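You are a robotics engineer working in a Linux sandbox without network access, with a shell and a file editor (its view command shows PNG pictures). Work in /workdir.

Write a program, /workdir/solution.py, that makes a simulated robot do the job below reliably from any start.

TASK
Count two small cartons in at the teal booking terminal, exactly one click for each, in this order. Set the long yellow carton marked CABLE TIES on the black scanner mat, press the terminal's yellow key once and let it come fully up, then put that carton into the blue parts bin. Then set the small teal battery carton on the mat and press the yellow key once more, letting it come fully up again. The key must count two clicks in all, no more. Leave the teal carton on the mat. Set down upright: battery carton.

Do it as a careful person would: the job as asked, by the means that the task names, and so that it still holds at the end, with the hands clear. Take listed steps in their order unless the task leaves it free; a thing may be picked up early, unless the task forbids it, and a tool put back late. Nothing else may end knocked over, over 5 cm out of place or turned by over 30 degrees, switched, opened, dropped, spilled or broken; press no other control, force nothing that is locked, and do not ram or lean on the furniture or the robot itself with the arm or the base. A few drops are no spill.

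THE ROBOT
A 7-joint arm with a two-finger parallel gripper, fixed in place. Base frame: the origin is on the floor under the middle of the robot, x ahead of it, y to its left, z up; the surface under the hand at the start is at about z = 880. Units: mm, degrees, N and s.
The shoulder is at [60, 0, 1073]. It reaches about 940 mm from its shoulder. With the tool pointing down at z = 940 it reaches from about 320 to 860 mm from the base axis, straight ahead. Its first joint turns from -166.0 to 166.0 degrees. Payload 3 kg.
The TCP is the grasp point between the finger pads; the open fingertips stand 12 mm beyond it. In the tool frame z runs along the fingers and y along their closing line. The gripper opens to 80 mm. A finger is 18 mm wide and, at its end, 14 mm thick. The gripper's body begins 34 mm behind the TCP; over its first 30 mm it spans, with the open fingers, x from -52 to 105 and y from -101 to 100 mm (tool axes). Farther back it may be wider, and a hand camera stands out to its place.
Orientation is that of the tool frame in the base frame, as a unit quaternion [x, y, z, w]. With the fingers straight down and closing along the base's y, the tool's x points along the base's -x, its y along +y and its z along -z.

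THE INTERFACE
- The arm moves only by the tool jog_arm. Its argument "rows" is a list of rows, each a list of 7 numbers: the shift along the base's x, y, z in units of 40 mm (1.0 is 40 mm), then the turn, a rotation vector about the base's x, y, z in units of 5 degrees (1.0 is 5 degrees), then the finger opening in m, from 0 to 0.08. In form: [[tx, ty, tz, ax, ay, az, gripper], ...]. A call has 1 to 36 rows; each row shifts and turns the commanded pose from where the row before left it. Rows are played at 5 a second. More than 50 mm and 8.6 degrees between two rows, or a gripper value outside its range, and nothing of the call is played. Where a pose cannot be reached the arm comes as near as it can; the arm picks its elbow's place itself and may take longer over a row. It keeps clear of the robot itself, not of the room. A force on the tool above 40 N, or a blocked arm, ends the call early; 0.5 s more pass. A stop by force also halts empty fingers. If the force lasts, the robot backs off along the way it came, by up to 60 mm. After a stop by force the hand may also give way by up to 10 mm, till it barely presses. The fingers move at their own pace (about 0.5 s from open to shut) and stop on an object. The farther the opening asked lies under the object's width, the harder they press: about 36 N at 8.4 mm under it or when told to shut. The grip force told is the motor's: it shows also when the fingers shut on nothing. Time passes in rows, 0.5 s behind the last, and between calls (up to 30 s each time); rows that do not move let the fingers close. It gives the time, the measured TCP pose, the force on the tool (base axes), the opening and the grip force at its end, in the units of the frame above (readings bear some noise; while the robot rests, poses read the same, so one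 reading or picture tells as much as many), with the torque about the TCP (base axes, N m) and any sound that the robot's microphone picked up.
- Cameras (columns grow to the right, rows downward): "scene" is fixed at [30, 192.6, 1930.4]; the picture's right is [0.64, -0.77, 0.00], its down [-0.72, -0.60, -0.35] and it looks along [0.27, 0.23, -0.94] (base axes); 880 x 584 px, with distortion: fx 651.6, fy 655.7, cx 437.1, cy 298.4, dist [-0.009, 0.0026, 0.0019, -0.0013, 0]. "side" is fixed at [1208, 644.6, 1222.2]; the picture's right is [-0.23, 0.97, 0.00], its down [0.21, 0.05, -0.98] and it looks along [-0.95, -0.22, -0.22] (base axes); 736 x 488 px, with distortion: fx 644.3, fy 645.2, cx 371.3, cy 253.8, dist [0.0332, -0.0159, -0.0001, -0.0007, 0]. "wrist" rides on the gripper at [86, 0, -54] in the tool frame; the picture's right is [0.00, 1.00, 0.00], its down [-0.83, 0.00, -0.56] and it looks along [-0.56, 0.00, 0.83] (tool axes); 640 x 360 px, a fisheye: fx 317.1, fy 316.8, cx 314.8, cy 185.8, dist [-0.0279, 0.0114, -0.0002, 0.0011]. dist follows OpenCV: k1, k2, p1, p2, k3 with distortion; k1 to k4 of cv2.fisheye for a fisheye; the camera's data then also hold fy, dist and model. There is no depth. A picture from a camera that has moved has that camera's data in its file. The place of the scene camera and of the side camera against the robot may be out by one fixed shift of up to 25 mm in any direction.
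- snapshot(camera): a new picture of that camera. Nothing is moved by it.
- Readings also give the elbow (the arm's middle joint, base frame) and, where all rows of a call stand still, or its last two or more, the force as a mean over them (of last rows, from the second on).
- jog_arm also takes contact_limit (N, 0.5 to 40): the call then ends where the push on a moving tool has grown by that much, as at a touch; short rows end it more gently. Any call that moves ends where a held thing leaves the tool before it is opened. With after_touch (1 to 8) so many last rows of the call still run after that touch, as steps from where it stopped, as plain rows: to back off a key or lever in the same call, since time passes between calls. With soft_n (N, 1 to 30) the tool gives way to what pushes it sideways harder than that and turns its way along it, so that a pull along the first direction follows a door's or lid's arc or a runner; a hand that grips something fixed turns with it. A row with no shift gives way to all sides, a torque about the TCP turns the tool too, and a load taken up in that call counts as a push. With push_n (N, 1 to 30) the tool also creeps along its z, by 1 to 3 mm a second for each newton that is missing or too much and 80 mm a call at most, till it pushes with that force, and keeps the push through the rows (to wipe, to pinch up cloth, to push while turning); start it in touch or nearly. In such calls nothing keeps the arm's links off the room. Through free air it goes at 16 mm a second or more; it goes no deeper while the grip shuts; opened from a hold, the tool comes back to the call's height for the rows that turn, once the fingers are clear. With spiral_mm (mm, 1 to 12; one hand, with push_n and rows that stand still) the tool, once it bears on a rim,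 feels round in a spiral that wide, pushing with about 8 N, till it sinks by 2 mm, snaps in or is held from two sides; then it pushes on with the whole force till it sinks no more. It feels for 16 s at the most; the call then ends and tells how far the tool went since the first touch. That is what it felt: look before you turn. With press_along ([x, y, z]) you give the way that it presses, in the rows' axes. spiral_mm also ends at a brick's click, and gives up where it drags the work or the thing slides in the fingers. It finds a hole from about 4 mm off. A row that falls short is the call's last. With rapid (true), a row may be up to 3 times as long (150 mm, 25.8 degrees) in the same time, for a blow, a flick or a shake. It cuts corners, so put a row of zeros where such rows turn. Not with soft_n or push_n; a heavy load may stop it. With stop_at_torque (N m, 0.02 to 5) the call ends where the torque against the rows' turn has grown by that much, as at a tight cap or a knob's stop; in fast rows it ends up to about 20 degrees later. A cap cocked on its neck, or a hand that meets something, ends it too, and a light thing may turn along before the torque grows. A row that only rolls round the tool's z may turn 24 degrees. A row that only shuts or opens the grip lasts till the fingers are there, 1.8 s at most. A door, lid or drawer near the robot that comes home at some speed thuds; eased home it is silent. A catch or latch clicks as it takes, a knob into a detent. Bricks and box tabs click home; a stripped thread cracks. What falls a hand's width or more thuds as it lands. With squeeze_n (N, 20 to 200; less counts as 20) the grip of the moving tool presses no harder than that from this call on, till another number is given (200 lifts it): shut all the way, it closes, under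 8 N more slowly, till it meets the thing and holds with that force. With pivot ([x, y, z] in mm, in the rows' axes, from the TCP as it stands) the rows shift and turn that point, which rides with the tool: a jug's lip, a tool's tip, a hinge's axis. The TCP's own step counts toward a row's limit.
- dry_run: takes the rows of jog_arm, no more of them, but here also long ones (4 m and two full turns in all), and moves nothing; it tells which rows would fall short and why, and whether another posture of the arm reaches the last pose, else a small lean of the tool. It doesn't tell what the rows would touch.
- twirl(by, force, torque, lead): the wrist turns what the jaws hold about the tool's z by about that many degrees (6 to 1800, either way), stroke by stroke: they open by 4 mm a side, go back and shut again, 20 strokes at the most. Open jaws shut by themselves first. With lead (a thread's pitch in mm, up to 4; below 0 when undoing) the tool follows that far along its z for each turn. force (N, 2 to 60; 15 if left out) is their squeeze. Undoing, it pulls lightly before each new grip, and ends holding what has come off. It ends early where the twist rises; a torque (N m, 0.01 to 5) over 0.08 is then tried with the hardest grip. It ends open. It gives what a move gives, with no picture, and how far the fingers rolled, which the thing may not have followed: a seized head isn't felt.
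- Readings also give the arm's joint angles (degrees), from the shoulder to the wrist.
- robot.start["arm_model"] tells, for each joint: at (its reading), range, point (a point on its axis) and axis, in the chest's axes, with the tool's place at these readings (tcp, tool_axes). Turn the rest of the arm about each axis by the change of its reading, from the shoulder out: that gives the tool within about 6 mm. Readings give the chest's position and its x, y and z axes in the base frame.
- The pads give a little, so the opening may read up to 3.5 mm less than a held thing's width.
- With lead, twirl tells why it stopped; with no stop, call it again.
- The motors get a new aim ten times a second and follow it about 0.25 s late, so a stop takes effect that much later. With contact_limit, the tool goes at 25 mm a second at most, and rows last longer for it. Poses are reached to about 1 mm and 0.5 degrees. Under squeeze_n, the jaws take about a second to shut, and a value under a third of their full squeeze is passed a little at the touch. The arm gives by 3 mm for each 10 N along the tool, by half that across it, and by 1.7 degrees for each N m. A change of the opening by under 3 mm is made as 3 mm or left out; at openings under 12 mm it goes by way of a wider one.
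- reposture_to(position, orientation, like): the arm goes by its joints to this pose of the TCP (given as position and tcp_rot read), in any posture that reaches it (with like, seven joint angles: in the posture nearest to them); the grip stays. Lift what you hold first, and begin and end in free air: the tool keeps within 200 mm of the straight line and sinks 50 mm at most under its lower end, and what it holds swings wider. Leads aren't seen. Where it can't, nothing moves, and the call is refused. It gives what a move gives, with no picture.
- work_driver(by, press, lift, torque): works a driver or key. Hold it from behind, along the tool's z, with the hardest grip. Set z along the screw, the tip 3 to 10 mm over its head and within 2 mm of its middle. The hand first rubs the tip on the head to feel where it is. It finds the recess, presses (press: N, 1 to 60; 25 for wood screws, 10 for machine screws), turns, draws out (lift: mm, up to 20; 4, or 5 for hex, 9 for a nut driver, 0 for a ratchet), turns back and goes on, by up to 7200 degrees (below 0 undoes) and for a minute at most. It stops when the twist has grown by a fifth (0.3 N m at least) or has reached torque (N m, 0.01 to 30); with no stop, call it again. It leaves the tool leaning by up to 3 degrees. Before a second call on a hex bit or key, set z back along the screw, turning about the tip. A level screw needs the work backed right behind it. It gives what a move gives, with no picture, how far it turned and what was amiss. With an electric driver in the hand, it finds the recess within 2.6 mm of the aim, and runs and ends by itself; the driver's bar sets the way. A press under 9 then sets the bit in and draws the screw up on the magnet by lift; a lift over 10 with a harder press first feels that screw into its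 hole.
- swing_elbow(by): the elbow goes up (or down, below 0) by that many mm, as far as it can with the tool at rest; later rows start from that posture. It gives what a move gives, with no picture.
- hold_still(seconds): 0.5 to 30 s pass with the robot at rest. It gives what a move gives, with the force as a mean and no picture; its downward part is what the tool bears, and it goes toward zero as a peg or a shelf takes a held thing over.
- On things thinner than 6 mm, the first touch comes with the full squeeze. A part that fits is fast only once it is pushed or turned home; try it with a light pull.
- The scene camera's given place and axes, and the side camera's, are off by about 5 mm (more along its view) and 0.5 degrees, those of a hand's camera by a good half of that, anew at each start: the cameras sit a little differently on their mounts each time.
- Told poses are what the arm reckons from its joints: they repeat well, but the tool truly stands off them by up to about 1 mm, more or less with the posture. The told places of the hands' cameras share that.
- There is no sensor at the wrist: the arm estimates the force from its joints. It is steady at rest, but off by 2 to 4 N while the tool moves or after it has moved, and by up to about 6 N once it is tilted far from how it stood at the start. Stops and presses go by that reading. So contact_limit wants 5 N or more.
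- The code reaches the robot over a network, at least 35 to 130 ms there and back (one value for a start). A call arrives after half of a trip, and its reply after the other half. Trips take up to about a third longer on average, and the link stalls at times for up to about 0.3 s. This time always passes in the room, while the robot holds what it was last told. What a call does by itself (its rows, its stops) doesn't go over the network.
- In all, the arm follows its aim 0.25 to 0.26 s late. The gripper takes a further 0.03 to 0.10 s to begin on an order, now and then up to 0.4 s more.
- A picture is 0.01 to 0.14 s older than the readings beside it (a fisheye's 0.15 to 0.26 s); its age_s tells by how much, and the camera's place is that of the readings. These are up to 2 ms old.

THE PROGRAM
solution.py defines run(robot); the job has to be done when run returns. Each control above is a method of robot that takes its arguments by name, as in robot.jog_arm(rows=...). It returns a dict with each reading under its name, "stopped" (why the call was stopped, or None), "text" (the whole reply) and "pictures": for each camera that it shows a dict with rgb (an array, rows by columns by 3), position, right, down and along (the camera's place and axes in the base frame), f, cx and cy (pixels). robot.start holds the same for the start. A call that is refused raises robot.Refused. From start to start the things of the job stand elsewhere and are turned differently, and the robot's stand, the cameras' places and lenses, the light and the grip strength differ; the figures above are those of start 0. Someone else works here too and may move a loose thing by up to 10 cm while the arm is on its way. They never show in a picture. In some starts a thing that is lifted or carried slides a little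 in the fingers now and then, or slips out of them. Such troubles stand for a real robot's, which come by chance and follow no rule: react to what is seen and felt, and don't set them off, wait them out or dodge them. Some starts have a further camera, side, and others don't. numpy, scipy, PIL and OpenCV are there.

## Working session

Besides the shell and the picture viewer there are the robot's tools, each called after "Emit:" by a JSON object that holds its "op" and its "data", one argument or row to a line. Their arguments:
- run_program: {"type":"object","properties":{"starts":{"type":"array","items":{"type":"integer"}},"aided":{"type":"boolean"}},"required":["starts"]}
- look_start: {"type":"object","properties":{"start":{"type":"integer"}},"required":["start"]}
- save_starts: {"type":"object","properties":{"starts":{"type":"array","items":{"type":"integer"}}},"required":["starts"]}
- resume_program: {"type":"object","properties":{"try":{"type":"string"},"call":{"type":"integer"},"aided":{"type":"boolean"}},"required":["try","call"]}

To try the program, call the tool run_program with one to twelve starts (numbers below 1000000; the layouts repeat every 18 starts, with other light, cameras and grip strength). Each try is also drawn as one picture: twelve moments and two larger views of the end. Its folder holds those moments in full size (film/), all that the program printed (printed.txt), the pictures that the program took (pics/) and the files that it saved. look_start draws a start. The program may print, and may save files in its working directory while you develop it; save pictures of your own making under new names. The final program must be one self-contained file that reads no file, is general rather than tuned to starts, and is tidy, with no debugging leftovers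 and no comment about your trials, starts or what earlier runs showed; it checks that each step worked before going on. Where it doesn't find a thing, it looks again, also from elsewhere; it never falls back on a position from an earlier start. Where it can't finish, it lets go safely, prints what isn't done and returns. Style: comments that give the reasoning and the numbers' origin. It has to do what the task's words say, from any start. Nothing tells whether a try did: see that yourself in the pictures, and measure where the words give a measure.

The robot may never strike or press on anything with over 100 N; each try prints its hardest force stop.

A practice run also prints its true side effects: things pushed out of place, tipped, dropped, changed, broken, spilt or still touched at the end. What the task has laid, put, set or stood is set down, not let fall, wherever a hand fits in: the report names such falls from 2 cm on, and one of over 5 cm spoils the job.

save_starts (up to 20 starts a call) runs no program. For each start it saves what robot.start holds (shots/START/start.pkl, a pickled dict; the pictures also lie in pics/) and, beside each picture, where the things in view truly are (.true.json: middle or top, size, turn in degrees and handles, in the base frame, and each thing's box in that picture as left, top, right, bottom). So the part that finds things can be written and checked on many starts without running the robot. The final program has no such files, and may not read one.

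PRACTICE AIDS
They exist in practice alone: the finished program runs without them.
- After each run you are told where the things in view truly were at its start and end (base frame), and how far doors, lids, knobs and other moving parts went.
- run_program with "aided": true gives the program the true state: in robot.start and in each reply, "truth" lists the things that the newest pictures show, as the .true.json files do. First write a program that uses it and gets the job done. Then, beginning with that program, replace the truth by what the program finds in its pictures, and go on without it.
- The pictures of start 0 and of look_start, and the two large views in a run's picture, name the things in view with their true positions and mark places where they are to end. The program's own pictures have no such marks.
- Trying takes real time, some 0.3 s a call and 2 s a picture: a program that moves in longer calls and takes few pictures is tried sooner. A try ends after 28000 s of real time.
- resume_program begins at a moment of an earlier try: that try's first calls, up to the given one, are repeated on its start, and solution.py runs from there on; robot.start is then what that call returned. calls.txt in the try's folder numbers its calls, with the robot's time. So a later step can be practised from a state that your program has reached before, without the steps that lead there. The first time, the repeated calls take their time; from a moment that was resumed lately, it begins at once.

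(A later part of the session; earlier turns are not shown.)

```bash
cd /workdir; cat src/b_see.py; cat dev/tp.py dev/show.py dev/cam.py dev/base.py dev/mont.py
```

```text
# ---------------------------------------------------------------------------------------------
# Seeing
# ---------------------------------------------------------------------------------------------

# Ranges of hue (degrees), saturation and value.  They are wide enough for a colour cast of some
# 12 degrees; the wood (saturation up to 0.52) stays under the cartons' yellow (0.65 and more).
COLOURS = {
    "yellow": ((36, 68), (0.60, 1), (0.18, 1)),
    "key": ((36, 68), (0.38, 1), (0.35, 1)),
    "green": ((85, 138), (0.40, 1), (0.15, 1)),
    "teal": ((146, 197), (0.30, 1), (0.10, 1)),
    "blue": ((204, 236), (0.48, 1), (0.08, 1)),
    "wood": ((15, 65), (0.12, 0.6), (0.25, 1)),
    "black": ((0, 360), (0, 0.33), (0, 0.42)),
}
FISHEYE_RIM = 325  # px from the middle; beyond it the hand camera's picture is dark
SLIDES = (0, 1, 5)  # of x, y, z and the turns about them: how a standing thing can move


class View:
    """One picture with its camera; `shift` corrects the camera's told place."""

    def __init__(self, picture, shift=0.0):
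        self.camera = picture
        self.origin = np.array(picture["position"], float) + shift
        self.axes = np.array([picture["right"], picture["down"], picture["along"]], float)
        self.rgb = cv2.GaussianBlur(np.asarray(picture["rgb"], np.float32) / 255, (0, 0), 0.8)
        self.hsv = cv2.cvtColor(self.rgb, cv2.COLOR_RGB2HSV)
        self.masks = {}
        self.clear = np.ones(self.rgb.shape[:2], np.float32)  # 0 where the picture tells nothing
        if picture.get("model") == "fisheye":
            rows, columns = np.indices(self.clear.shape)
            self.clear[np.hypot(columns - picture["cx"], rows - picture["cy"]) > FISHEYE_RIM] = 0

    def project(self, points):
        """Pixel (column, row) of each point, by OpenCV's two lens models."""
        camera, k = self.camera, self.camera.get("dist", np.zeros(5))
        x, y, z = np.moveaxis((points - self.origin) @ self.axes.T, -1, 0)
        if camera.get("model") == "fisheye":
            radius = np.hypot(x, y) + 1e-9
            angle = np.minimum(np.arctan2(radius, z), 1.6)
            s = angle ** 2
            scale = angle * (1 + s * (k[0] + s * (k[1] + s * (k[2] + s * k[3])))) / radius
            a, b = x * scale, y * scale
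        else:
            x, y = x / np.maximum(z, 1), y / np.maximum(z, 1)
            s = np.minimum(x * x + y * y, 1.5)  # farther out the polynomial would fold back
            scale = 1 + s * (k[0] + s * (k[1] + s * k[4]))
            a = x * scale + 2 * k[2] * x * y + k[3] * (s + 2 * x * x)
            b = y * scale + k[2] * (s + 2 * y * y) + 2 * k[3] * x * y
        return np.stack([camera["f"] * a + camera["cx"],
                         camera.get("fy", camera["f"]) * b + camera["cy"]], axis=-1)

    def pixels_per_mm(self, points):
        return self.camera["f"] / np.linalg.norm(points - self.origin, axis=-1)

    def mask(self, colour):
        if colour not in self.masks:
            low, high = np.array(COLOURS[colour], float).T
            self.masks[colour] = (cv2.inRange(self.hsv, low, high + 1e-3) > 0).astype(np.float32)
        return self.masks[colour]

    def without(self, solids, border=4):
        """This view, with the picture left out of account where the (frame, solid) pairs show."""
        covered = np.zeros(self.clear.shape, np.uint8)
        for frame, solid in solids:
            pixels = np.clip(self.project(frame(solid.wire)), -5000, 5000).astype(np.int32)
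            cv2.fillConvexPoly(covered, cv2.convexHull(pixels), 1)
        covered = cv2.dilate(covered, np.ones((2 * border + 1,) * 2, np.uint8))
        rest = copy.copy(self)
        rest.clear = self.clear * (1 - covered)
        return rest

    def share(self, colour, points):
        """The share of the points (last axis but one) in view that show the colour, and of
        all the points the share that is in view."""
        pixels = self.project(points)
        clear = sample(self.clear, pixels)
        hits = (sample(self.mask(colour), pixels) * clear).sum(axis=-1)
        return hits / np.maximum(clear.sum(axis=-1), 1e-6), clear.mean(axis=-1)


def sample(image, pixels):
    """The image between its pixels; 0 outside it."""
    return ndimage.map_coordinates(image, [pixels[..., 1], pixels[..., 0]], order=1)


def outline(view, model, samples, places, axes):
    """For many poses at once: the edge samples' pixels, their outward normals in the picture,
    and which of them lie on the outline, between a face seen and a face turned away."""
    points, directions, faces = samples
    eyes = np.einsum("ni,nij->nj", view.origin - places, axes)
    facing = eyes @ model.shape.normals.T > model.shape.offsets
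    on_outline = facing[:, faces[:, 0]] != facing[:, faces[:, 1]]

    def pixels_of(local):
        return view.project(local @ axes.transpose(0, 2, 1) + places[:, None])

    pixels = pixels_of(points)
    along = pixels_of(points + directions) - pixels
    normals = along[..., ::-1] * (1, -1) / (np.linalg.norm(along, axis=-1, keepdims=True) + 1e-9)
    outward = pixels - pixels_of(points + 0.02 * (model.shape.corners.mean(axis=0) - points))
    normals *= np.sign((normals * outward).sum(axis=-1, keepdims=True))
    return pixels, normals, on_outline


def rate(view, model, samples, places, axes, slack):
    """Score poses from 0 to 1: the model's colour has to end within `slack` mm of its outline,
    and its top has to show.  What is out of view counts as half borne out."""
    pixels, normals, on_outline = outline(view, model, samples, places, axes)
    probe = normals * np.maximum(slack * view.pixels_per_mm(places), 2.5)[:, None, None]
    mask = view.mask(model.colour)
    inside = np.max([sample(mask, pixels - depth * probe) for depth in (0.3, 1, 1.7)], axis=0)
    ground = view.mask(model.ground) if model.ground else 1 - mask
    clear = sample(view.clear, pixels + probe) * sample(view.clear, pixels - probe)
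    borne_out = inside * sample(ground, pixels + probe) * clear + 0.4 * (1 - clear)
    edges = (borne_out * on_outline).sum(axis=1) / np.maximum(on_outline.sum(axis=1), 1)
    colour, points = model.face
    face, _ = view.share(colour, points @ axes.transpose(0, 2, 1) + places[:, None])
    # Print and contents cover up to 0.4 of a top.
    return edges * np.minimum(0.3 + face / 0.6 * 0.7, 1)


def edge_offsets(view, model, pixels, normals, reach):
    """How far out along each normal the model's colour ends (px), and how distinct that is."""
    steps = np.arange(-reach - 2, reach + 2.1, 0.5)
    line = pixels[:, None] + steps[None, :, None] * normals[:, None]
    mask = sample(view.mask(model.colour), line)
    drop = np.maximum(mask[:, :-8] + mask[:, 2:-6] - mask[:, 6:-2] - mask[:, 8:], 0) / 2
    clear = sample(view.clear, line)
    drop *= (clear[:, :-8] > 0.99) & (clear[:, 8:] > 0.99)
    # A threshold only says which edge is meant; the steepest change of colour says where it is.
    rgb = np.stack([sample(view.rgb[..., channel], line) for channel in range(3)], axis=-1)
    change = np.linalg.norm(rgb[:, 5:-3] - rgb[:, 3:-5], axis=-1)
    steps = steps[4:-4]
    best = np.argmax(np.minimum(drop, 0.5) * change / (1 + (steps / reach) ** 2), axis=1)
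    return steps[best], drop[np.arange(len(best)), best]


def refine(view, thing, freedoms=SLIDES, slack=None):
    """Move the thing, in its own axes and the given freedoms, till its outline lies on the edges."""
    model, frame = thing.model, thing.frame
    slack = slack or 1.6 * model.step

    def nudged(amounts):
        twist = np.zeros(6)
        twist[list(freedoms)] = amounts
        return frame @ Frame(twist[:3], Rotation.from_rotvec(twist[3:], degrees=True).as_matrix())

    for share in (1, 1, 0.6, 0.35, 0.2):
        pixels, normals, on_outline = (
            part[0] for part in outline(view, model, model.dense, frame.p[None], frame.R[None]))
        points, pixels, normals = model.dense[0][on_outline], pixels[on_outline], normals[on_outline]
        reach = max(share * slack * view.pixels_per_mm(thing.middle()), 3)
        offsets, distinct = edge_offsets(view, model, pixels, normals, reach)
        effect = np.stack([((view.project(nudged(one)(points)) - pixels) * normals).sum(axis=1)
                           for one in np.eye(len(freedoms))], axis=1)
        amounts = np.zeros(len(freedoms))
        for _ in range(5):  # reweighting lets edges of print or of other things drop out
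            misfit = (offsets - effect @ amounts) / max(reach / 4, 1)
            weighted = effect.T * (distinct > 0.3) / (1 + misfit ** 2)
            # The damping holds still a freedom about which the picture says nothing.
            amounts = np.linalg.solve(weighted @ effect + 0.05 * np.eye(len(freedoms)),
                                      weighted @ offsets)
        frame = nudged(amounts)
    score = rate(view, model, model.dense, frame.p[None], frame.R[None], 2.0)[0]
    return Thing(model, frame, score)


def search(view, model, floor, around, radius):
    """The best fit of the model standing on `floor` within `radius` of a point, or None."""
    span = np.arange(-radius, radius + 1, model.step)
    grid = np.stack(np.meshgrid(span, span), axis=-1).reshape(-1, 2)
    grid = grid[np.linalg.norm(grid, axis=1) <= radius] + around[:2]
    places = np.column_stack([grid, np.full(len(grid), floor + model.height)])
    places = places[sample(view.clear, view.project(places)) > 0.5]
    hint = np.ones(len(places))
    for colour, spread in model.cues:
        hint = np.minimum(hint, view.share(colour, places[:, None] + ring(spread))[0])
    likeliest = np.argsort(-hint)[:700]  # several times the grid points that a thing covers
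    places = places[likeliest[hint[likeliest] > 0.45]]
    if not len(places):
        return None
    starts = []
    for yaw in model.yaws:
        axes = turn("z", yaw)
        scores = rate(view, model, model.sparse, places, np.tile(axes, (len(places), 1, 1)), model.step)
        starts.append(Thing(model, Frame(places[np.argmax(scores)], axes), scores.max()))
    starts.sort(key=lambda start: -start.score)
    return max((refine(view, start) for start in starts[:4]), key=lambda fit: fit.score)

import sys,time
from cam import load,frame,np,cv2,json
exec(open('../src/a_geom.py').read()+open('../src/b_see.py').read())
def one(s):
    d,th=load(s);o,R=frame(th);yaw=th['scanner mat']['yaw'];out=[]
    T={'mat':(o,yaw,90),'terminal':(o+R@[-230,80,0],yaw,360),'bin':(o+R@[280,-38,0],yaw,360),'ties':(th['cable tie box']['centre'],th['cable tie box']['yaw'],180),'cells':(th['battery box']['centre'],th['battery box']['yaw'],180)}
    for cn in('scene','wrist'):
        v=View(d['pictures'][cn]);F={};t0=time.time()
        for n,ms in MODELS.items():
            vv=v
            if F.get(LOOKALIKE.get(n)) and F[LOOKALIKE[n]].score>.5: k=F[LOOKALIKE[n]];vv=v.without([(k.frame,k.model.shape)])
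            f=F[n]=search(vv,ms[0],BENCH,np.array([60,0,0.]),1100)
            if f is None: out.append((s,cn,n,0,999,999,999));continue
            e=(f.frame.p-T[n][0])[:2];m=T[n][2];ey=(bearing(f.frame.R[:,0])-T[n][1]+m/2)%m-m/2
            out.append((s,cn,n,f.score,e[0],e[1],ey))
    return out,time.time()-t0
if __name__=='__main__':
    from multiprocessing import Pool
    r=Pool(2).map(one,range(int(sys.argv[1]),int(sys.argv[2])));print('time',np.mean([t for _,t in r]))
    r=[x for o,_ in r for x in o]
    for cn in('scene','wrist'):
        for n in MODELS:
            L=[x for x in r if x[1]==cn and x[2]==n];lim=40 if cn=='scene' else 15
            g=[x for x in L if np.hypot(x[4],x[5])<lim and abs(x[6])<8];b=[x for x in L if x not in g]
            a=np.array([x[3:] for x in g])
            print(cn,n,len(g),'scores',np.percentile(a[:,0],[0,5,50]).round(2),'rms',np.sqrt((a[:,1:]**2).mean(0)).round(1),'max',np.abs(a[:,1:]).max(0).round(1),'bad',[(x[0],round(float(x[3]),2),int(np.hypot(x[4],x[5])),int(x[6])) for x in sorted(b,key=lambda x:-x[3])[:5]])
import sys
from cam import load,frame,np,cv2,json
exec(open('/workdir/src/a_geom.py').read()+open('/workdir/src/b_see.py').read())
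def tile(v,f,size=300,label=''):
    m=f.model;px,nr,on=(a[0] for a in outline(v,m,m.dense,f.frame.p[None],f.frame.R[None]));px=px[on]
    c=(px.min(0)+px.max(0))/2;w=max(np.ptp(px,axis=0).max()*1.5,40);k=size/w
    M=np.array([[k,0,size/2-k*c[0]],[0,k,size/2-k*c[1]]])
    im=cv2.warpAffine(cv2.cvtColor(np.asarray(v.camera['rgb']),cv2.COLOR_RGB2BGR),M,(size,size),flags=cv2.INTER_CUBIC)
    for p in px@M[:,:2].T+M[:,2]: cv2.circle(im,(int(p[0]),int(p[1])),1,(0,0,255),-1)
    cv2.putText(im,f'{label} {f.score:.2f}',(4,16),0,.5,(255,0,255),2);return im
def sheet(T,cols,out):
    while len(T)%cols:T.append(np.zeros_like(T[0]))
    cv2.imwrite(out,np.vstack([np.hstack(T[i:i+cols]) for i in range(0,len(T),cols)]))
if __name__=='__main__':
    T=[]
    for a in sys.argv[1:]:
        s,cn,n=a.split(',');d,th=load(int(s));v=View(d['pictures'][cn])
        T.append(tile(v,search(v,MODELS[n][0],BENCH,np.array([60,0,0.]),1100),label=a))
    sheet(T,5,'/workdir/v/a.png')
import numpy as np, cv2, pickle, json, glob
def proj(c,P):
    P=np.asarray(P,float).reshape(-1,3)-c['position']
    x=P@c['right'];y=P@c['down'];z=P@c['along'];d=c['dist']
    if c['model']=='fisheye':
        r=np.hypot(x,y)+1e-9;t=np.arctan2(r,z);t2=t*t
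        s=t*(1+t2*(d[0]+t2*(d[1]+t2*(d[2]+t2*d[3]))))/r
        a,b=x*s,y*s
    else:
        x=x/z;y=y/z;r2=x*x+y*y;k=1+r2*(d[0]+r2*(d[1]+r2*d[4]))
        a=x*k+2*d[2]*x*y+d[3]*(r2+2*x*x);b=y*k+d[2]*(r2+2*y*y)+2*d[3]*x*y
    return np.stack([c['f']*a+c['cx'],c['fy']*b+c['cy']],1)
def load(s):
    d=pickle.load(open(f'/workdir/shots/{s}/start.pkl','rb'))
    th={}
    for f in glob.glob(f'/workdir/shots/{s}/pics/*.true.json'):
        for t in json.load(open(f))['things']: th[t['name']]=t
    return d,th
def frame(th):
    m=th['scanner mat'];a=np.radians(m['yaw'])
    R=np.array([[np.cos(a),-np.sin(a),0],[np.sin(a),np.cos(a),0],[0,0,1]])
    return np.array([m['top'][0],m['top'][1],0.]),R
def boxedges(lo,hi):
    import itertools
    C=np.array(list(itertools.product(*zip(lo,hi))),float)
    return [(C[i],C[j]) for i in range(8) for j in range(i) if bin(i^j).count('1')==1]
def draw(im,c,edges,o,R,col,k=1):
    for a,b in edges:
        p=proj(c,o+np.linspace(a,b,12)@R.T)
        cv2.polylines(im,[((p+.5)*k*16-8).astype(np.int32)],False,col,1,cv2.LINE_AA,4)
from scipy.optimize import least_squares
from scipy.spatial.transform import Rotation as Rot
import itertools
def corners(t):
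    a=np.radians(t['yaw']);R=Rot.from_euler('z',a).as_matrix()
    return np.array(t['centre'])+(np.array(list(itertools.product((-.5,.5),repeat=3)))*t['size'])@R.T
def moved(c,x):
    r=Rot.from_rotvec(np.radians(x[3:6])).as_matrix();c=dict(c)
    c['position']=c['position']+x[:3]
    for k in('right','down','along'):c[k]=r@c[k]
    return c
def truecam(s,cn,prior=np.zeros(3),sp=25):
    d,th=load(s);c=d['pictures'][cn]
    T=[t for t in json.load(open(f'/workdir/shots/{s}/pics/000_{cn}.true.json'))['things'] if 'box' in t and 'centre' in t]
    def res(x):
        cc=moved(c,x);r=[]
        for t in T:
            if 'size' in t:
                p=proj(cc,corners(t));r+=list(np.r_[p.min(0),p.max(0)]-t['box'])
            else:
                p=proj(cc,t['centre'])[0];b=np.array(t['box']);r+=list((p-(b[:2]+b[2:])/2)*.3)
        return np.r_[r,(x[:3]-prior)/sp*.5,x[3:]/.5*.5]
    o=least_squares(res,np.zeros(6),loss='soft_l1')
    return moved(c,o.x),o.x,np.abs(o.fun[:-6]).mean() if T else 0
import numpy as np, pickle
from scipy.spatial.transform import Rotation as Rot
def toolR(xdir_deg, tilt=0.0):
    a=np.radians(xdir_deg); x=np.array([np.cos(a),np.sin(a),0]); z=np.array([0,0,-1.]); y=np.cross(z,x)
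    return np.stack([x,y,z],1)@Rot.from_euler('y',tilt,degrees=True).as_matrix()
class A:
    def __init__(s,r): s.r=r; s.up(r.start); s.g=0.08; s.log=[]
    def up(s,o): s.o=o; s.p=np.array(o['position']); s.R=Rot.from_quat(o['tcp_rot']).as_matrix(); return o
    def rows(s,p,R,step=40,ang=7):
        d=np.array(p)-s.p; w=np.degrees(Rot.from_matrix(R@s.R.T).as_rotvec())
        n=int(max(1,np.ceil(np.linalg.norm(d)/step),np.ceil(np.linalg.norm(w)/ang)))
        return [list(d/n/40)+list(w/n/5)+[s.g]]*n
    def go(s,p,R=None,step=40,**k):
        rows=s.rows(p,s.R if R is None else R,step)
        o=s.up(s.r.jog_arm(rows=rows,**k)); print('GO',np.round(p,1),'->',o['text'].replace('\n',' | ')); return o
    def snap(s,c='wrist'):
        o=s.r.snapshot(camera=c); s.log.append((c,o['pictures'][c],s.o['text'])); return o
    def save(s): pickle.dump(s.log,open('log.pkl','wb'))
import sys,cv2,numpy as np,os
out,cols,sc=sys.argv[1],int(sys.argv[2]),float(sys.argv[3]);ims=[]
for f in sys.argv[4:]:
    im=cv2.imread(f);im=cv2.resize(im,None,fx=sc,fy=sc,interpolation=cv2.INTER_CUBIC if sc>1 else cv2.INTER_AREA);cv2.putText(im,os.path.basename(f)[:14],(5,18),0,.6,(0,0,255),2);ims.append(im)
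h=max(i.shape[0] for i in ims);w=max(i.shape[1] for i in ims)
ims=[np.pad(i,((0,h-i.shape[0]),(0,w-i.shape[1]),(0,0))) for i in ims]
while len(ims)%cols:ims.append(np.zeros_like(ims[0]))
cv2.imwrite(out,np.vstack([np.hstack(ims[i:i+cols]) for i in range(0,len(ims),cols)]))
```

```bash
cd /workdir; cat solution.py; ls runs/*; cat shots/0/pics/*scene.true.json 2>/dev/null | head -80; nproc
```

```text
import numpy as np, pickle
from scipy.spatial.transform import Rotation as Rot
def toolR(xdir_deg, tilt=0.0):
    a=np.radians(xdir_deg); x=np.array([np.cos(a),np.sin(a),0]); z=np.array([0,0,-1.]); y=np.cross(z,x)
    return np.stack([x,y,z],1)@Rot.from_euler('y',tilt,degrees=True).as_matrix()
class A:
    def __init__(s,r): s.r=r; s.up(r.start); s.g=0.08; s.log=[]
    def up(s,o): s.o=o; s.p=np.array(o['position']); s.R=Rot.from_quat(o['tcp_rot']).as_matrix(); return o
    def rows(s,p,R,step=40,ang=7):
        d=np.array(p)-s.p; w=np.degrees(Rot.from_matrix(R@s.R.T).as_rotvec())
        n=int(max(1,np.ceil(np.linalg.norm(d)/step),np.ceil(np.linalg.norm(w)/ang)))
        return [list(d/n/40)+list(w/n/5)+[s.g]]*n
    def go(s,p,R=None,step=40,**k):
        rows=s.rows(p,s.R if R is None else R,step)
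        o=s.up(s.r.jog_arm(rows=rows,**k)); print('GO',np.round(p,1),'->',o['text'].replace('\n',' | ')); return o
    def snap(s,c='wrist'):
        o=s.r.snapshot(camera=c); s.log.append((c,o['pictures'][c],s.o['text'])); return o
    def save(s): pickle.dump(s.log,open('log.pkl','wb'))
def run(robot):
    a=A(robot)
    c=robot.start['pictures']['side']; d=np.array(c['along']); d[2]=0; d/=np.linalg.norm(d)
    h=np.degrees(np.arctan2(d[1],d[0]))
    p=c['position']+d*420; p[2]=1085
    a.go([380,330,1150],toolR(220))
    a.go(p,toolR(h)); a.snap('side')
    a.g=.05
    a.go(p,toolR(h-90)); a.snap('side')
    a.go(p,toolR(h-180)); a.snap('side')
    a.g=0
    a.go(p,toolR(h-90)); a.snap('side')
    a.go(p+d*150-[0,0,80],toolR(h-90)); a.snap('side')
    a.save()
runs/002_start0:
calls.txt
film
film.png
log.pkl
pics
printed.txt
solution.py

runs/003_start0:
calls.txt
film
film.png
log.pkl
pics
printed.txt
solution.py

runs/004_start0:
calls.txt
film
film.png
log.pkl
pics
printed.txt
solution.py

runs/005_start9:
calls.txt
film
film.png
log.pkl
pics
printed.txt
solution.py
{"time_s": 0.0, "things": [{"name": "cable tie box", "centre": [135.0, 452.0, 900.0], "size": [110.0, 50.0, 40.0], "yaw": 47.0, "tilt": 0, "foot_top_z": [880.0, 920.0], "box": [331, 346, 370, 424]}, {"name": "scanner mat", "top": [420.0, 578.0, 884.0], "size": [280.0, 280.0], "yaw": 0.0}, {"name": "booking terminal scan key", "centre": [190.0, 660.0, 938.0], "handles": [[190.0, 658.0, 942.0]], "moves": "slides", "axis": [0.0, 0.35, -0.94], "now": -0.0, "shut_open": [0.0, 3.0], "box": [268, 264, 286, 281]}, {"name": "parts bin", "centre": [700.0, 540.0, 920.0], "size": [110.0, 160.0, 80.0], "yaw": 180.0, "tilt": 0, "foot_top_z": [880.0, 961.0], "box": [471, 76, 581, 176]}, {"name": "battery box", "centre":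 [372.0, 278.0, 907.0], "size": [75.0, 32.0, 54.0], "yaw": -177.0, "tilt": 0, "foot_top_z": [880.0, 934.0], "box": [506, 314, 552, 370]}, {"name": "tagged direct box", "centre": [0.0, 378.0, 905.0], "size": [80.0, 120.0, 50.0], "yaw": 0.0, "tilt": 0, "foot_top_z": [880.0, 930.0], "box": [275, 435, 372, 532]}, {"name": "booking terminal power switch", "centre": [0.0, 667.0, 955.0], "handles": [[0.0, 667.0, 960.0]], "moves": "turns", "axis": [-1.0, 0.0, 0.0], "pivot": [0.0, 665.0, 938.0], "now": 50.0, "shut_open": [0.0, 50.0], "box": [176, 347, 189, 358]}, {"name": "tagged network switch", "centre": [-230.0, 398.0, 895.0], "size": [160.0, 100.0, 30.0], "yaw": 5.0, "tilt": 0, "foot_top_z": [880.0, 910.0], "box": [157, 534, 267, 603]}, {"name": "booking terminal mode dial", "centre": [90.0, 662.0, 947.0], "handles": [[90.0, 661.0, 950.0]], "moves": "turns", "axis": [0.0, 0.35, -0.94], "pivot": [90.0, 665.0, 938.0], "now": 0.0, "shut_open": [0.0, 100.0], "box": [219, 304, 241, 325]}]}2
```

```bash
cd /workdir; for r in 002_start0 003_start0 004_start0 005_start9; do echo == $r; ls runs/$r/pics | tr '\n' ' '; echo; done; cut -c1-420 runs/004_start0/printed.txt | head -40; sed -n 18,80p runs/004_start0/solution.py
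```

```text
== 002_start0
000_scene.json 000_scene.png 000_side.json 000_side.png 000_wrist.json 000_wrist.png 002_wrist.json 002_wrist.png 004_wrist.json 004_wrist.png 007_wrist.json 007_wrist.png 008_side.json 008_side.png 010_wrist.json 010_wrist.png 012_wrist.json 012_wrist.png 013_side.json 013_side.png 016_wrist.json 016_wrist.png 017_side.json 017_side.png 019_wrist.json 019_wrist.png 021_wrist.json 021_wrist.png 023_side.json 023_side.png 024_scene.json 024_scene.png 026_wrist.json 026_wrist.png 027_side.json 027_side.png 032_wrist.json 032_wrist.png 033_side.json 033_side.png 035_wrist.json 035_wrist.png 036_side.json 036_side.png 038_wrist.json 038_wrist.png 039_side.json 039_side.png 
== 003_start0
000_scene.json 000_scene.png 000_side.json 000_side.png 000_wrist.json 000_wrist.png 003_wrist.json 003_wrist.png 006_wrist.json 006_wrist.png 007_side.json 007_side.png 030_scene.json 030_scene.png 031_side.json 031_side.png 044_wrist.json 044_wrist.png 045_scene.json 045_scene.png 050_wrist.json 050_wrist.png 052_wrist.json 052_wrist.png 057_wrist.json 057_wrist.png 059_wrist.json 059_wrist.png 066_wrist.json 066_wrist.png 
== 004_start0
000_scene.json 000_scene.png 000_side.json 000_side.png 000_wrist.json 000_wrist.png 003_wrist.json 003_wrist.png 006_wrist.json 006_wrist.png 007_side.json 007_side.png 029_scene.json 029_scene.png 030_side.json 030_side.png 031_wrist.json 031_wrist.png 042_wrist.json 042_wrist.png 043_side.json 043_side.png 048_wrist.json 048_wrist.png 050_wrist.json 050_wrist.png 052_wrist.json 052_wrist.png 055_wrist.json 055_wrist.png 057_wrist.json 057_wrist.png 059_wrist.json 059_wrist.png 061_wrist.json 061_wrist.png 068_wrist.json 068_wrist.png 
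== 005_start9
000_scene.json 000_scene.png 000_side.json 000_side.png 000_wrist.json 000_wrist.png 003_side.json 003_side.png 006_side.json 006_side.png 008_side.json 008_side.png 011_side.json 011_side.png 013_side.json 013_side.png 
GO [ 150  520 1100] -> t: 3.0 | position: [149.8, 519.9, 1101.4] | tcp_rot: [-0.572, 0.815, 0.052, 0.07] | wrist_force: [0.1, 1.2, -1.3] | moment: [-0.26, -0.08, 0.03] | opening: 0.0 | finger_force: 18.7 | joint angles: [73.4, -9.8, 6.9, 127.9, -0.5, 51.9, 10.5] | elbow: [57.8, 28.9, 1397.9] | joints allow a turn about the tool's z of: [110.0, -220.0] | chest position: [-0.1, -0.1, 1072.9] | chest axes: [[1.0, 0.0, 0
GO [ 190.   629.9 1016.9] -> t: 4.4 | position: [189.4, 629.2, 1016.2] | tcp_rot: [-0.695, 0.697, 0.126, 0.127] | wrist_force: [1.9, -1.3, -1.0] | moment: [0.06, 0.07, -0.07] | opening: 0.0 | finger_force: 18.1 | joint angles: [70.8, 11.4, 7.4, 119.1, 5.3, 29.5, -16.3] | elbow: [97.1, 138.2, 1367.1] | joints allow a turn about the tool's z of: [140.0, -200.0] | chest position: [-0.2, -0.2, 1072.9] | chest axes: [[1.0
GO [190.  652.  957.9] -> t: 5.5 | position: [190.1, 652.8, 958.7] | tcp_rot: [-0.695, 0.697, 0.125, 0.127] | wrist_force: [1.4, 0.9, -0.9] | moment: [-0.2, 0.0, -0.03] | opening: 0.0 | finger_force: 18.4 | joint angles: [74.3, 20.1, 4.4, 115.8, 6.0, 24.2, -16.7] | elbow: [104.0, 181.0, 1340.8] | joints allow a turn about the tool's z of: [160.0, -230.0] | chest position: [-0.1, -0.2, 1072.9] | chest axes: [[1.0, 0.0
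0 -15.97 1.7 [-0.0] {'stopped': None, 't': 6.4, 'wrist_force': [1.4, 0.4, -1.7], 'opening': 0.0, 'finger_force': 18.6}
1 -14.85 2.2 [-0.0] {'stopped': None, 't': 7.2, 'wrist_force': [1.2, 0.4, -2.2], 'opening': 0.0, 'finger_force': 18.0}
2 -13.95 1.8 [-0.0] {'stopped': None, 't': 8.0, 'wrist_force': [1.5, 2.6, -1.0], 'opening': 0.0, 'finger_force': 18.6}
3 -12.69 0.9 [-0.0] {'stopped': None, 't': 8.8, 'wrist_force': [1.5, 1.9, -0.3], 'opening': 0.0, 'finger_force': 18.6}
4 -12.69 1.0 [-0.0] {'stopped': None, 't': 9.6, 'wrist_force': [1.5, 2.0, -0.3], 'opening': 0.0, 'finger_force': 18.0}
5 -11.63 1.6 [-0.0] {'stopped': None, 't': 10.4, 'wrist_force': [3.0, 1.7, -1.1], 'opening': 0.0, 'finger_force': 18.4}
6 -10.89 0.9 [0.2] {'stopped': None, 't': 11.2, 'wrist_force': [3.3, 0.6, -0.7], 'opening': 0.0, 'finger_force': 18.4}
7 -9.98 -0.1 [1.1] {'stopped': None, 't': 11.9, 'wrist_force': [3.0, 0.2, 0.2], 'opening': 0.0, 'finger_force': 18.4}
8 -9.01 -0.0 [2.1] {'stopped': None, 't': 12.7, 'wrist_force': [2.1, 0.5, 0.2], 'opening': 0.0, 'finger_force': 17.9, 'heard': 'click'}
9 -8.6 -2.8 [2.5] {'stopped': None, 't': 13.5, 'wrist_force': [1.5, -0.4, 2.8], 'opening': 0.0, 'finger_force': 17.8}
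10 -8.19 -5.6 [3.0] {'stopped': None, 't': 14.3, 'wrist_force': [0.0, -3.8, 4.6], 'opening': 0.0, 'finger_force': 18.2}
11 -8.19 -7.3 [3.0] {'stopped': None, 't': 15.1, 'wrist_force': [-0.2, -4.7, 6.0], 'opening': 0.0, 'finger_force': 18.3}
12 -8.19 -7.5 [3.0] {'stopped': None, 't': 15.9, 'wrist_force': [-0.2, -4.8, 6.2], 'opening': 0.0, 'finger_force': 18.5}
13 -8.19 -9.3 [3.0] {'stopped': None, 't': 16.7, 'wrist_force': [-0.3, -5.4, 7.9], 'opening': 0.0, 'finger_force': 18.5}
14 -8.19 -12.0 [3.0] {'stopped': None, 't': 17.5, 'wrist_force': [0.3, -8.1, 9.8], 'opening': 0.0, 'finger_force': 18.1}
15 -8.1 -15.1 [3.0] {'stopped': None, 't': 18.3, 'wrist_force': [-1.3, -10.9, 12.0], 'opening': 0.0, 'finger_force': 18.2}
16 -8.1 -16.9 [3.0] {'stopped': None, 't': 19.1, 'wrist_force': [-1.4, -11.7, 13.7], 'opening': 0.0, 'finger_force': 18.2}
17 -8.1 -19.7 [3.0] {'stopped': None, 't': 19.8, 'wrist_force': [-0.7, -14.4, 15.6], 'opening': 0.0, 'finger_force': 18.2}
18 -8.06 -22.7 [3.0] {'stopped': None, 't': 20.6, 'wrist_force': [-2.4, -17.3, 17.8], 'opening': 0.0, 'finger_force': 18.2}
0 -8.06 -17.8 [3.0] {'stopped': None, 't': 21.7, 'wrist_force': [-0.5, -13.3, 14.0], 'opening': 0.0, 'finger_force': 18.4}
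1 -8.1 -14.9 [3.0] {'stopped': None, 't': 22.5, 'wrist_force': [-1.1, -10.8, 11.9], 'opening': 0.0, 'finger_force': 18.6}
2 -8.19 -13.3 [3.0] {'stopped': None, 't': 23.3, 'wrist_force': [-1.0, -10.3, 10.4], 'opening': 0.0, 'finger_force': 17.9}
3 -8.19 -9.2 [3.0] {'stopped': None, 't': 24.1, 'wrist_force': [0.6, -7.5, 7.0], 'opening': 0.0, 'finger_force': 18.4}
4 -8.19 -5.9 [3.0] {'stopped': None, 't': 24.9, 'wrist_force': [0.0, -4.2, 4.7], 'opening': 0.0, 'finger_force': 18.6}
5 -8.28 -4.1 [3.0] {'stopped': None, 't': 25.6, 'wrist_force': [0.2, -3.5, 3.1], 'opening': 0.0, 'finger_force': 18.5}
6 -9.48 -0.9 [1.7] {'stopped': None, 't': 26.4, 'wrist_force': [1.9, -1.0, 0.6], 'opening': 0.0, 'finger_force': 18.3}
7 -10.32 -0.4 [0.7] {'stopped': None, 't': 27.2, 'wrist_force': [0.3, -1.1, 0.0], 'opening': 0.0, 'finger_force': 18.4}
GO [ 190.   629.9 1016.9] -> t: 28.2 | position: [190.0, 630.3, 1015.6] | tcp_rot: [0.698, -0.694, -0.127, -0.126] | wrist_force: [0.4, -0.3, -1.0] | moment: [-0.04, -0.09, 0.02] | opening: 0.0 | finger_force: 18.0 | joint angles: [72.4, 11.5, 5.6, 118.9, 6.5, 29.6, -17.5] | elbow: [95.9, 139.0, 1366.1] | joints allow a turn about the tool's z of: [140.0, -200.0] | chest position: [0.1, 0.1, 1073.0] | chest axes: [[1
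GO [190.  651.  960.7] -> t: 29.4 | position: [190.1, 651.1, 962.4] | tcp_rot: [-0.695, 0.697, 0.121, 0.128] | wrist_force: [1.4, -0.2, -0.1] | moment: [-0.08, 0.05, -0.04] | opening: 0.0 | finger_force: 18.6 | joint angles: [73.2, 19.6, 5.5, 116.1, 4.3, 24.5, -15.4] | elbow: [104.8, 178.1, 1343.1] | joints allow a turn about the tool's z of: [160.0, -230.0] | chest position: [0.0, -0.2, 1073.0] | chest axes: [[1.0, 
{'stopped': None, 't': 34.9, 'wrist_force': [3.0, 1.8, -2.4], 'opening': 0.0, 'finger_force': 18.7, 'a touch in row 20; it went on from row 26': '', 'heard': 'click'}
GO [ 190.   629.9 1016.9] -> t: 36.0 | position: [189.6, 630.3, 1017.2] | tcp_rot: [0.697, -0.695, -0.126, -0.125] | wrist_force: [0.5, 0.5, -0.6] | moment: [-0.08, -0.04, -0.04] | opening: 0.0 | finger_force: 18.4 | joint angles: [71.0, 11.6, 7.1, 118.6, 6.0, 30.0, -17.1] | elbow: [97.2, 139.1, 1366.2] | joints allow a turn about the tool's z of: [140.0, -230.0] | chest position: [-0.1, -0.2, 1073.0] | chest axes: [
GO [ 135  452 1020] -> t: 38.2 | position: [135.1, 451.6, 1020.0] | tcp_rot: [-0.399, 0.917, 0.0, 0.002] | wrist_force: [1.1, -0.4, 1.1] | moment: [0.0, 0.23, -0.12] | opening: 80.0 | finger_force: 0.1 | joint angles: [72.2, -11.9, 8.2, 139.9, 1.9, 51.7, 32.1] | elbow: [53.0, 18.0, 1399.1] | joints allow a turn about the tool's z of: [90.0, -250.0] | chest position: [-0.1, -0.2, 1073.0] | chest axes: [[1.0, 0.0, 0.00
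{'name': 'cable tie box', 'centre': [135.0, 452.0, 900.0], 'size': [110.0, 50.0, 40.0], 'yaw': 47.0, 'tilt': 0, 'foot_top_z': [880.0, 920.0]}
GO [135. 452. 960.] -> t: 39.3 | position: [135.6, 452.2, 959.2] | tcp_rot: [-0.398, 0.917, 0.0, -0.001] | wrist_force: [1.2, -0.1, -0.1] | moment: [-0.18, 0.03, -0.02] | opening: 80.0 | finger_force: 0.2 | joint angles: [71.4, -5.6, 9.1, 143.3, 1.3, 42.3, 32.6] | elbow: [64.2, 51.9, 1394.9] | joints allow a turn about the tool's z of: [80.0, -240.0] | chest position: [0.0, -0.1, 1073.0] | chest axes: [[1.0, 0.0, 0.0
{'name': 'cable tie box', 'centre': [135.0, 452.0, 900.0], 'size': [110.0, 50.0, 40.0], 'yaw': 47.0, 'tilt': 0, 'foot_top_z': [880.0, 920.0]}
GO [135. 452. 960.] -> t: 40.1 | position: [135.0, 451.7, 960.7] | tcp_rot: [-0.399, 0.917, 0.0, 0.0] | wrist_force: [0.8, -1.2, 1.1] | moment: [-0.07, 0.04, -0.04] | opening: 80.0 | finger_force: 0.1 | joint angles: [71.5, -5.9, 9.1, 143.5, 1.4, 42.4, 32.6] | elbow: [63.1, 50.0, 1396.1] | joints allow a turn about the tool's z of: [80.0, -240.0] | chest position: [0.0, -0.1, 1073.0] | chest axes: [[1.0, 0.0, 0.0], [
GO [135. 452. 906.] -> t: 41.2 | position: [135.0, 452.2, 905.4] | tcp_rot: [-0.399, 0.917, 0.0, 0.0] | wrist_force: [0.7, -0.2, -0.7] | moment: [-0.08, 0.12, -0.17] | opening: 80.0 | finger_force: 0.0 | joint angles: [70.8, 1.3, 9.8, 145.2, -0.4, 33.6, 33.9] | elbow: [76.1, 87.9, 1387.1] | joints allow a turn about the tool's z of: [80.0, -240.0] | chest position: [0.0, -0.2, 1073.0] | chest axes: [[1.0, 0.0, 0.0], 
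    def save(s): pickle.dump(s.log,open('log.pkl','wb'))
def short(o):
    return {k:v for k,v in o.items() if k not in('text','truth','pictures','chest position','chest axes','elbow','joint angles','tcp_rot','moment','position',"joints allow a turn about the tool's z of")}
def key(o):
    return [t['now'] for t in o.get('truth',[]) if 'key' in t['name']]
def run(robot):
    a=A(robot)
    ax=np.array([0,.351,-.936]); K=np.array([190,658,942.])
    a.g=0.0
    R=toolR(270,-20.5)
    a.go([150,520,1100],toolR(250,-10))
    a.go(K-ax*80,R); a.snap()
    a.go(K-ax*17,R); a.snap(); a.snap('side')
    for i in range(20):
        o=a.up(robot.jog_arm(rows=[list(ax*1/40)+[0,0,0,0]])); print(i,round((a.p-K)@ax,2),round(np.array(o['wrist_force'])@ax,1),key(o),short(o))
        if np.array(o['wrist_force'])@ax<-20: break
    a.snap('scene');a.snap('side');a.snap()
    for i in range(8):
        o=a.up(robot.jog_arm(rows=[list(-ax*1.5/40)+[0,0,0,0]])); print(i,round((a.p-K)@ax,2),round(np.array(o['wrist_force'])@ax,1),key(o),short(o))
    a.go(K-ax*80,R); a.snap();a.snap('side')
    a.go(K-ax*20,R)
    o=a.up(robot.jog_arm(rows=[list(ax*1/40)+[0,0,0,0]]*25+[list(-ax*10/40)+[0,0,0,0]]*2,contact_limit=12,after_touch=2)); print(short(o))
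    a.go(K-ax*80,R); a.snap()
    a.g=.08
    a.go([135,452,1020],toolR(227,0));o=a.snap()
    c=[t for t in o['truth'] if 'cable' in t['name']][0];print(c)
    a.go(c['centre'][:2]+[960],toolR(c['yaw']+180,0));o=a.snap()
    c=[t for t in o['truth'] if 'cable' in t['name']][0];print(c)
    a.go(c['centre'][:2]+[960],toolR(c['yaw']+180,0));o=a.snap()
    a.go(c['centre'][:2]+[906]);a.snap()
    o=a.up(robot.jog_arm(rows=[[0]*7],squeeze_n=20));print(short(o)); a.g=0
    a.snap()
    a.go(a.p+[0,0,52]);a.snap()
    o=a.up(robot.hold_still(seconds=1));print(short(o))
    o=a.up(robot.jog_arm(rows=[[0,0,-40/40,0,0,0,0]]));print(short(o))
    o=a.up(robot.jog_arm(rows=[[0,0,-2/40,0,0,0,0]]*12,contact_limit=5));print(short(o),a.p)
    a.g=.062
    o=a.up(robot.jog_arm(rows=[[0]*6+[.062]]));print(short(o))
    a.go(a.p+[0,0,90]);a.snap()
    a.save()
```

View /workdir/start0/pics/000_scene.png

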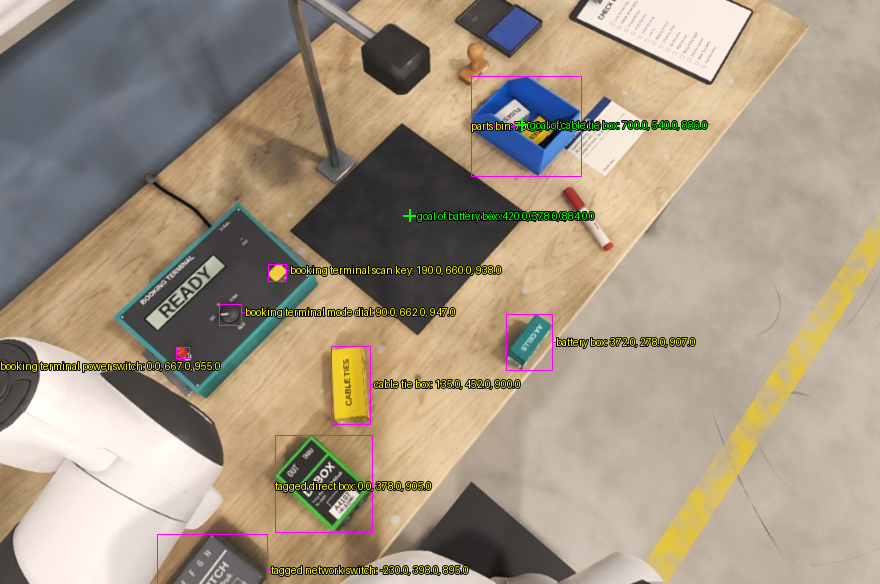

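```bash
cd /workdir; python3 dev/mont.py v/a.png 3 0.8 runs/004_start0/pics/0{48,50,52,55,57,59,61,68}_wrist.png runs/002_start0/pics/0{02,04,07,10,12,16,19}_wrist.png
```

```text
(no output)
```

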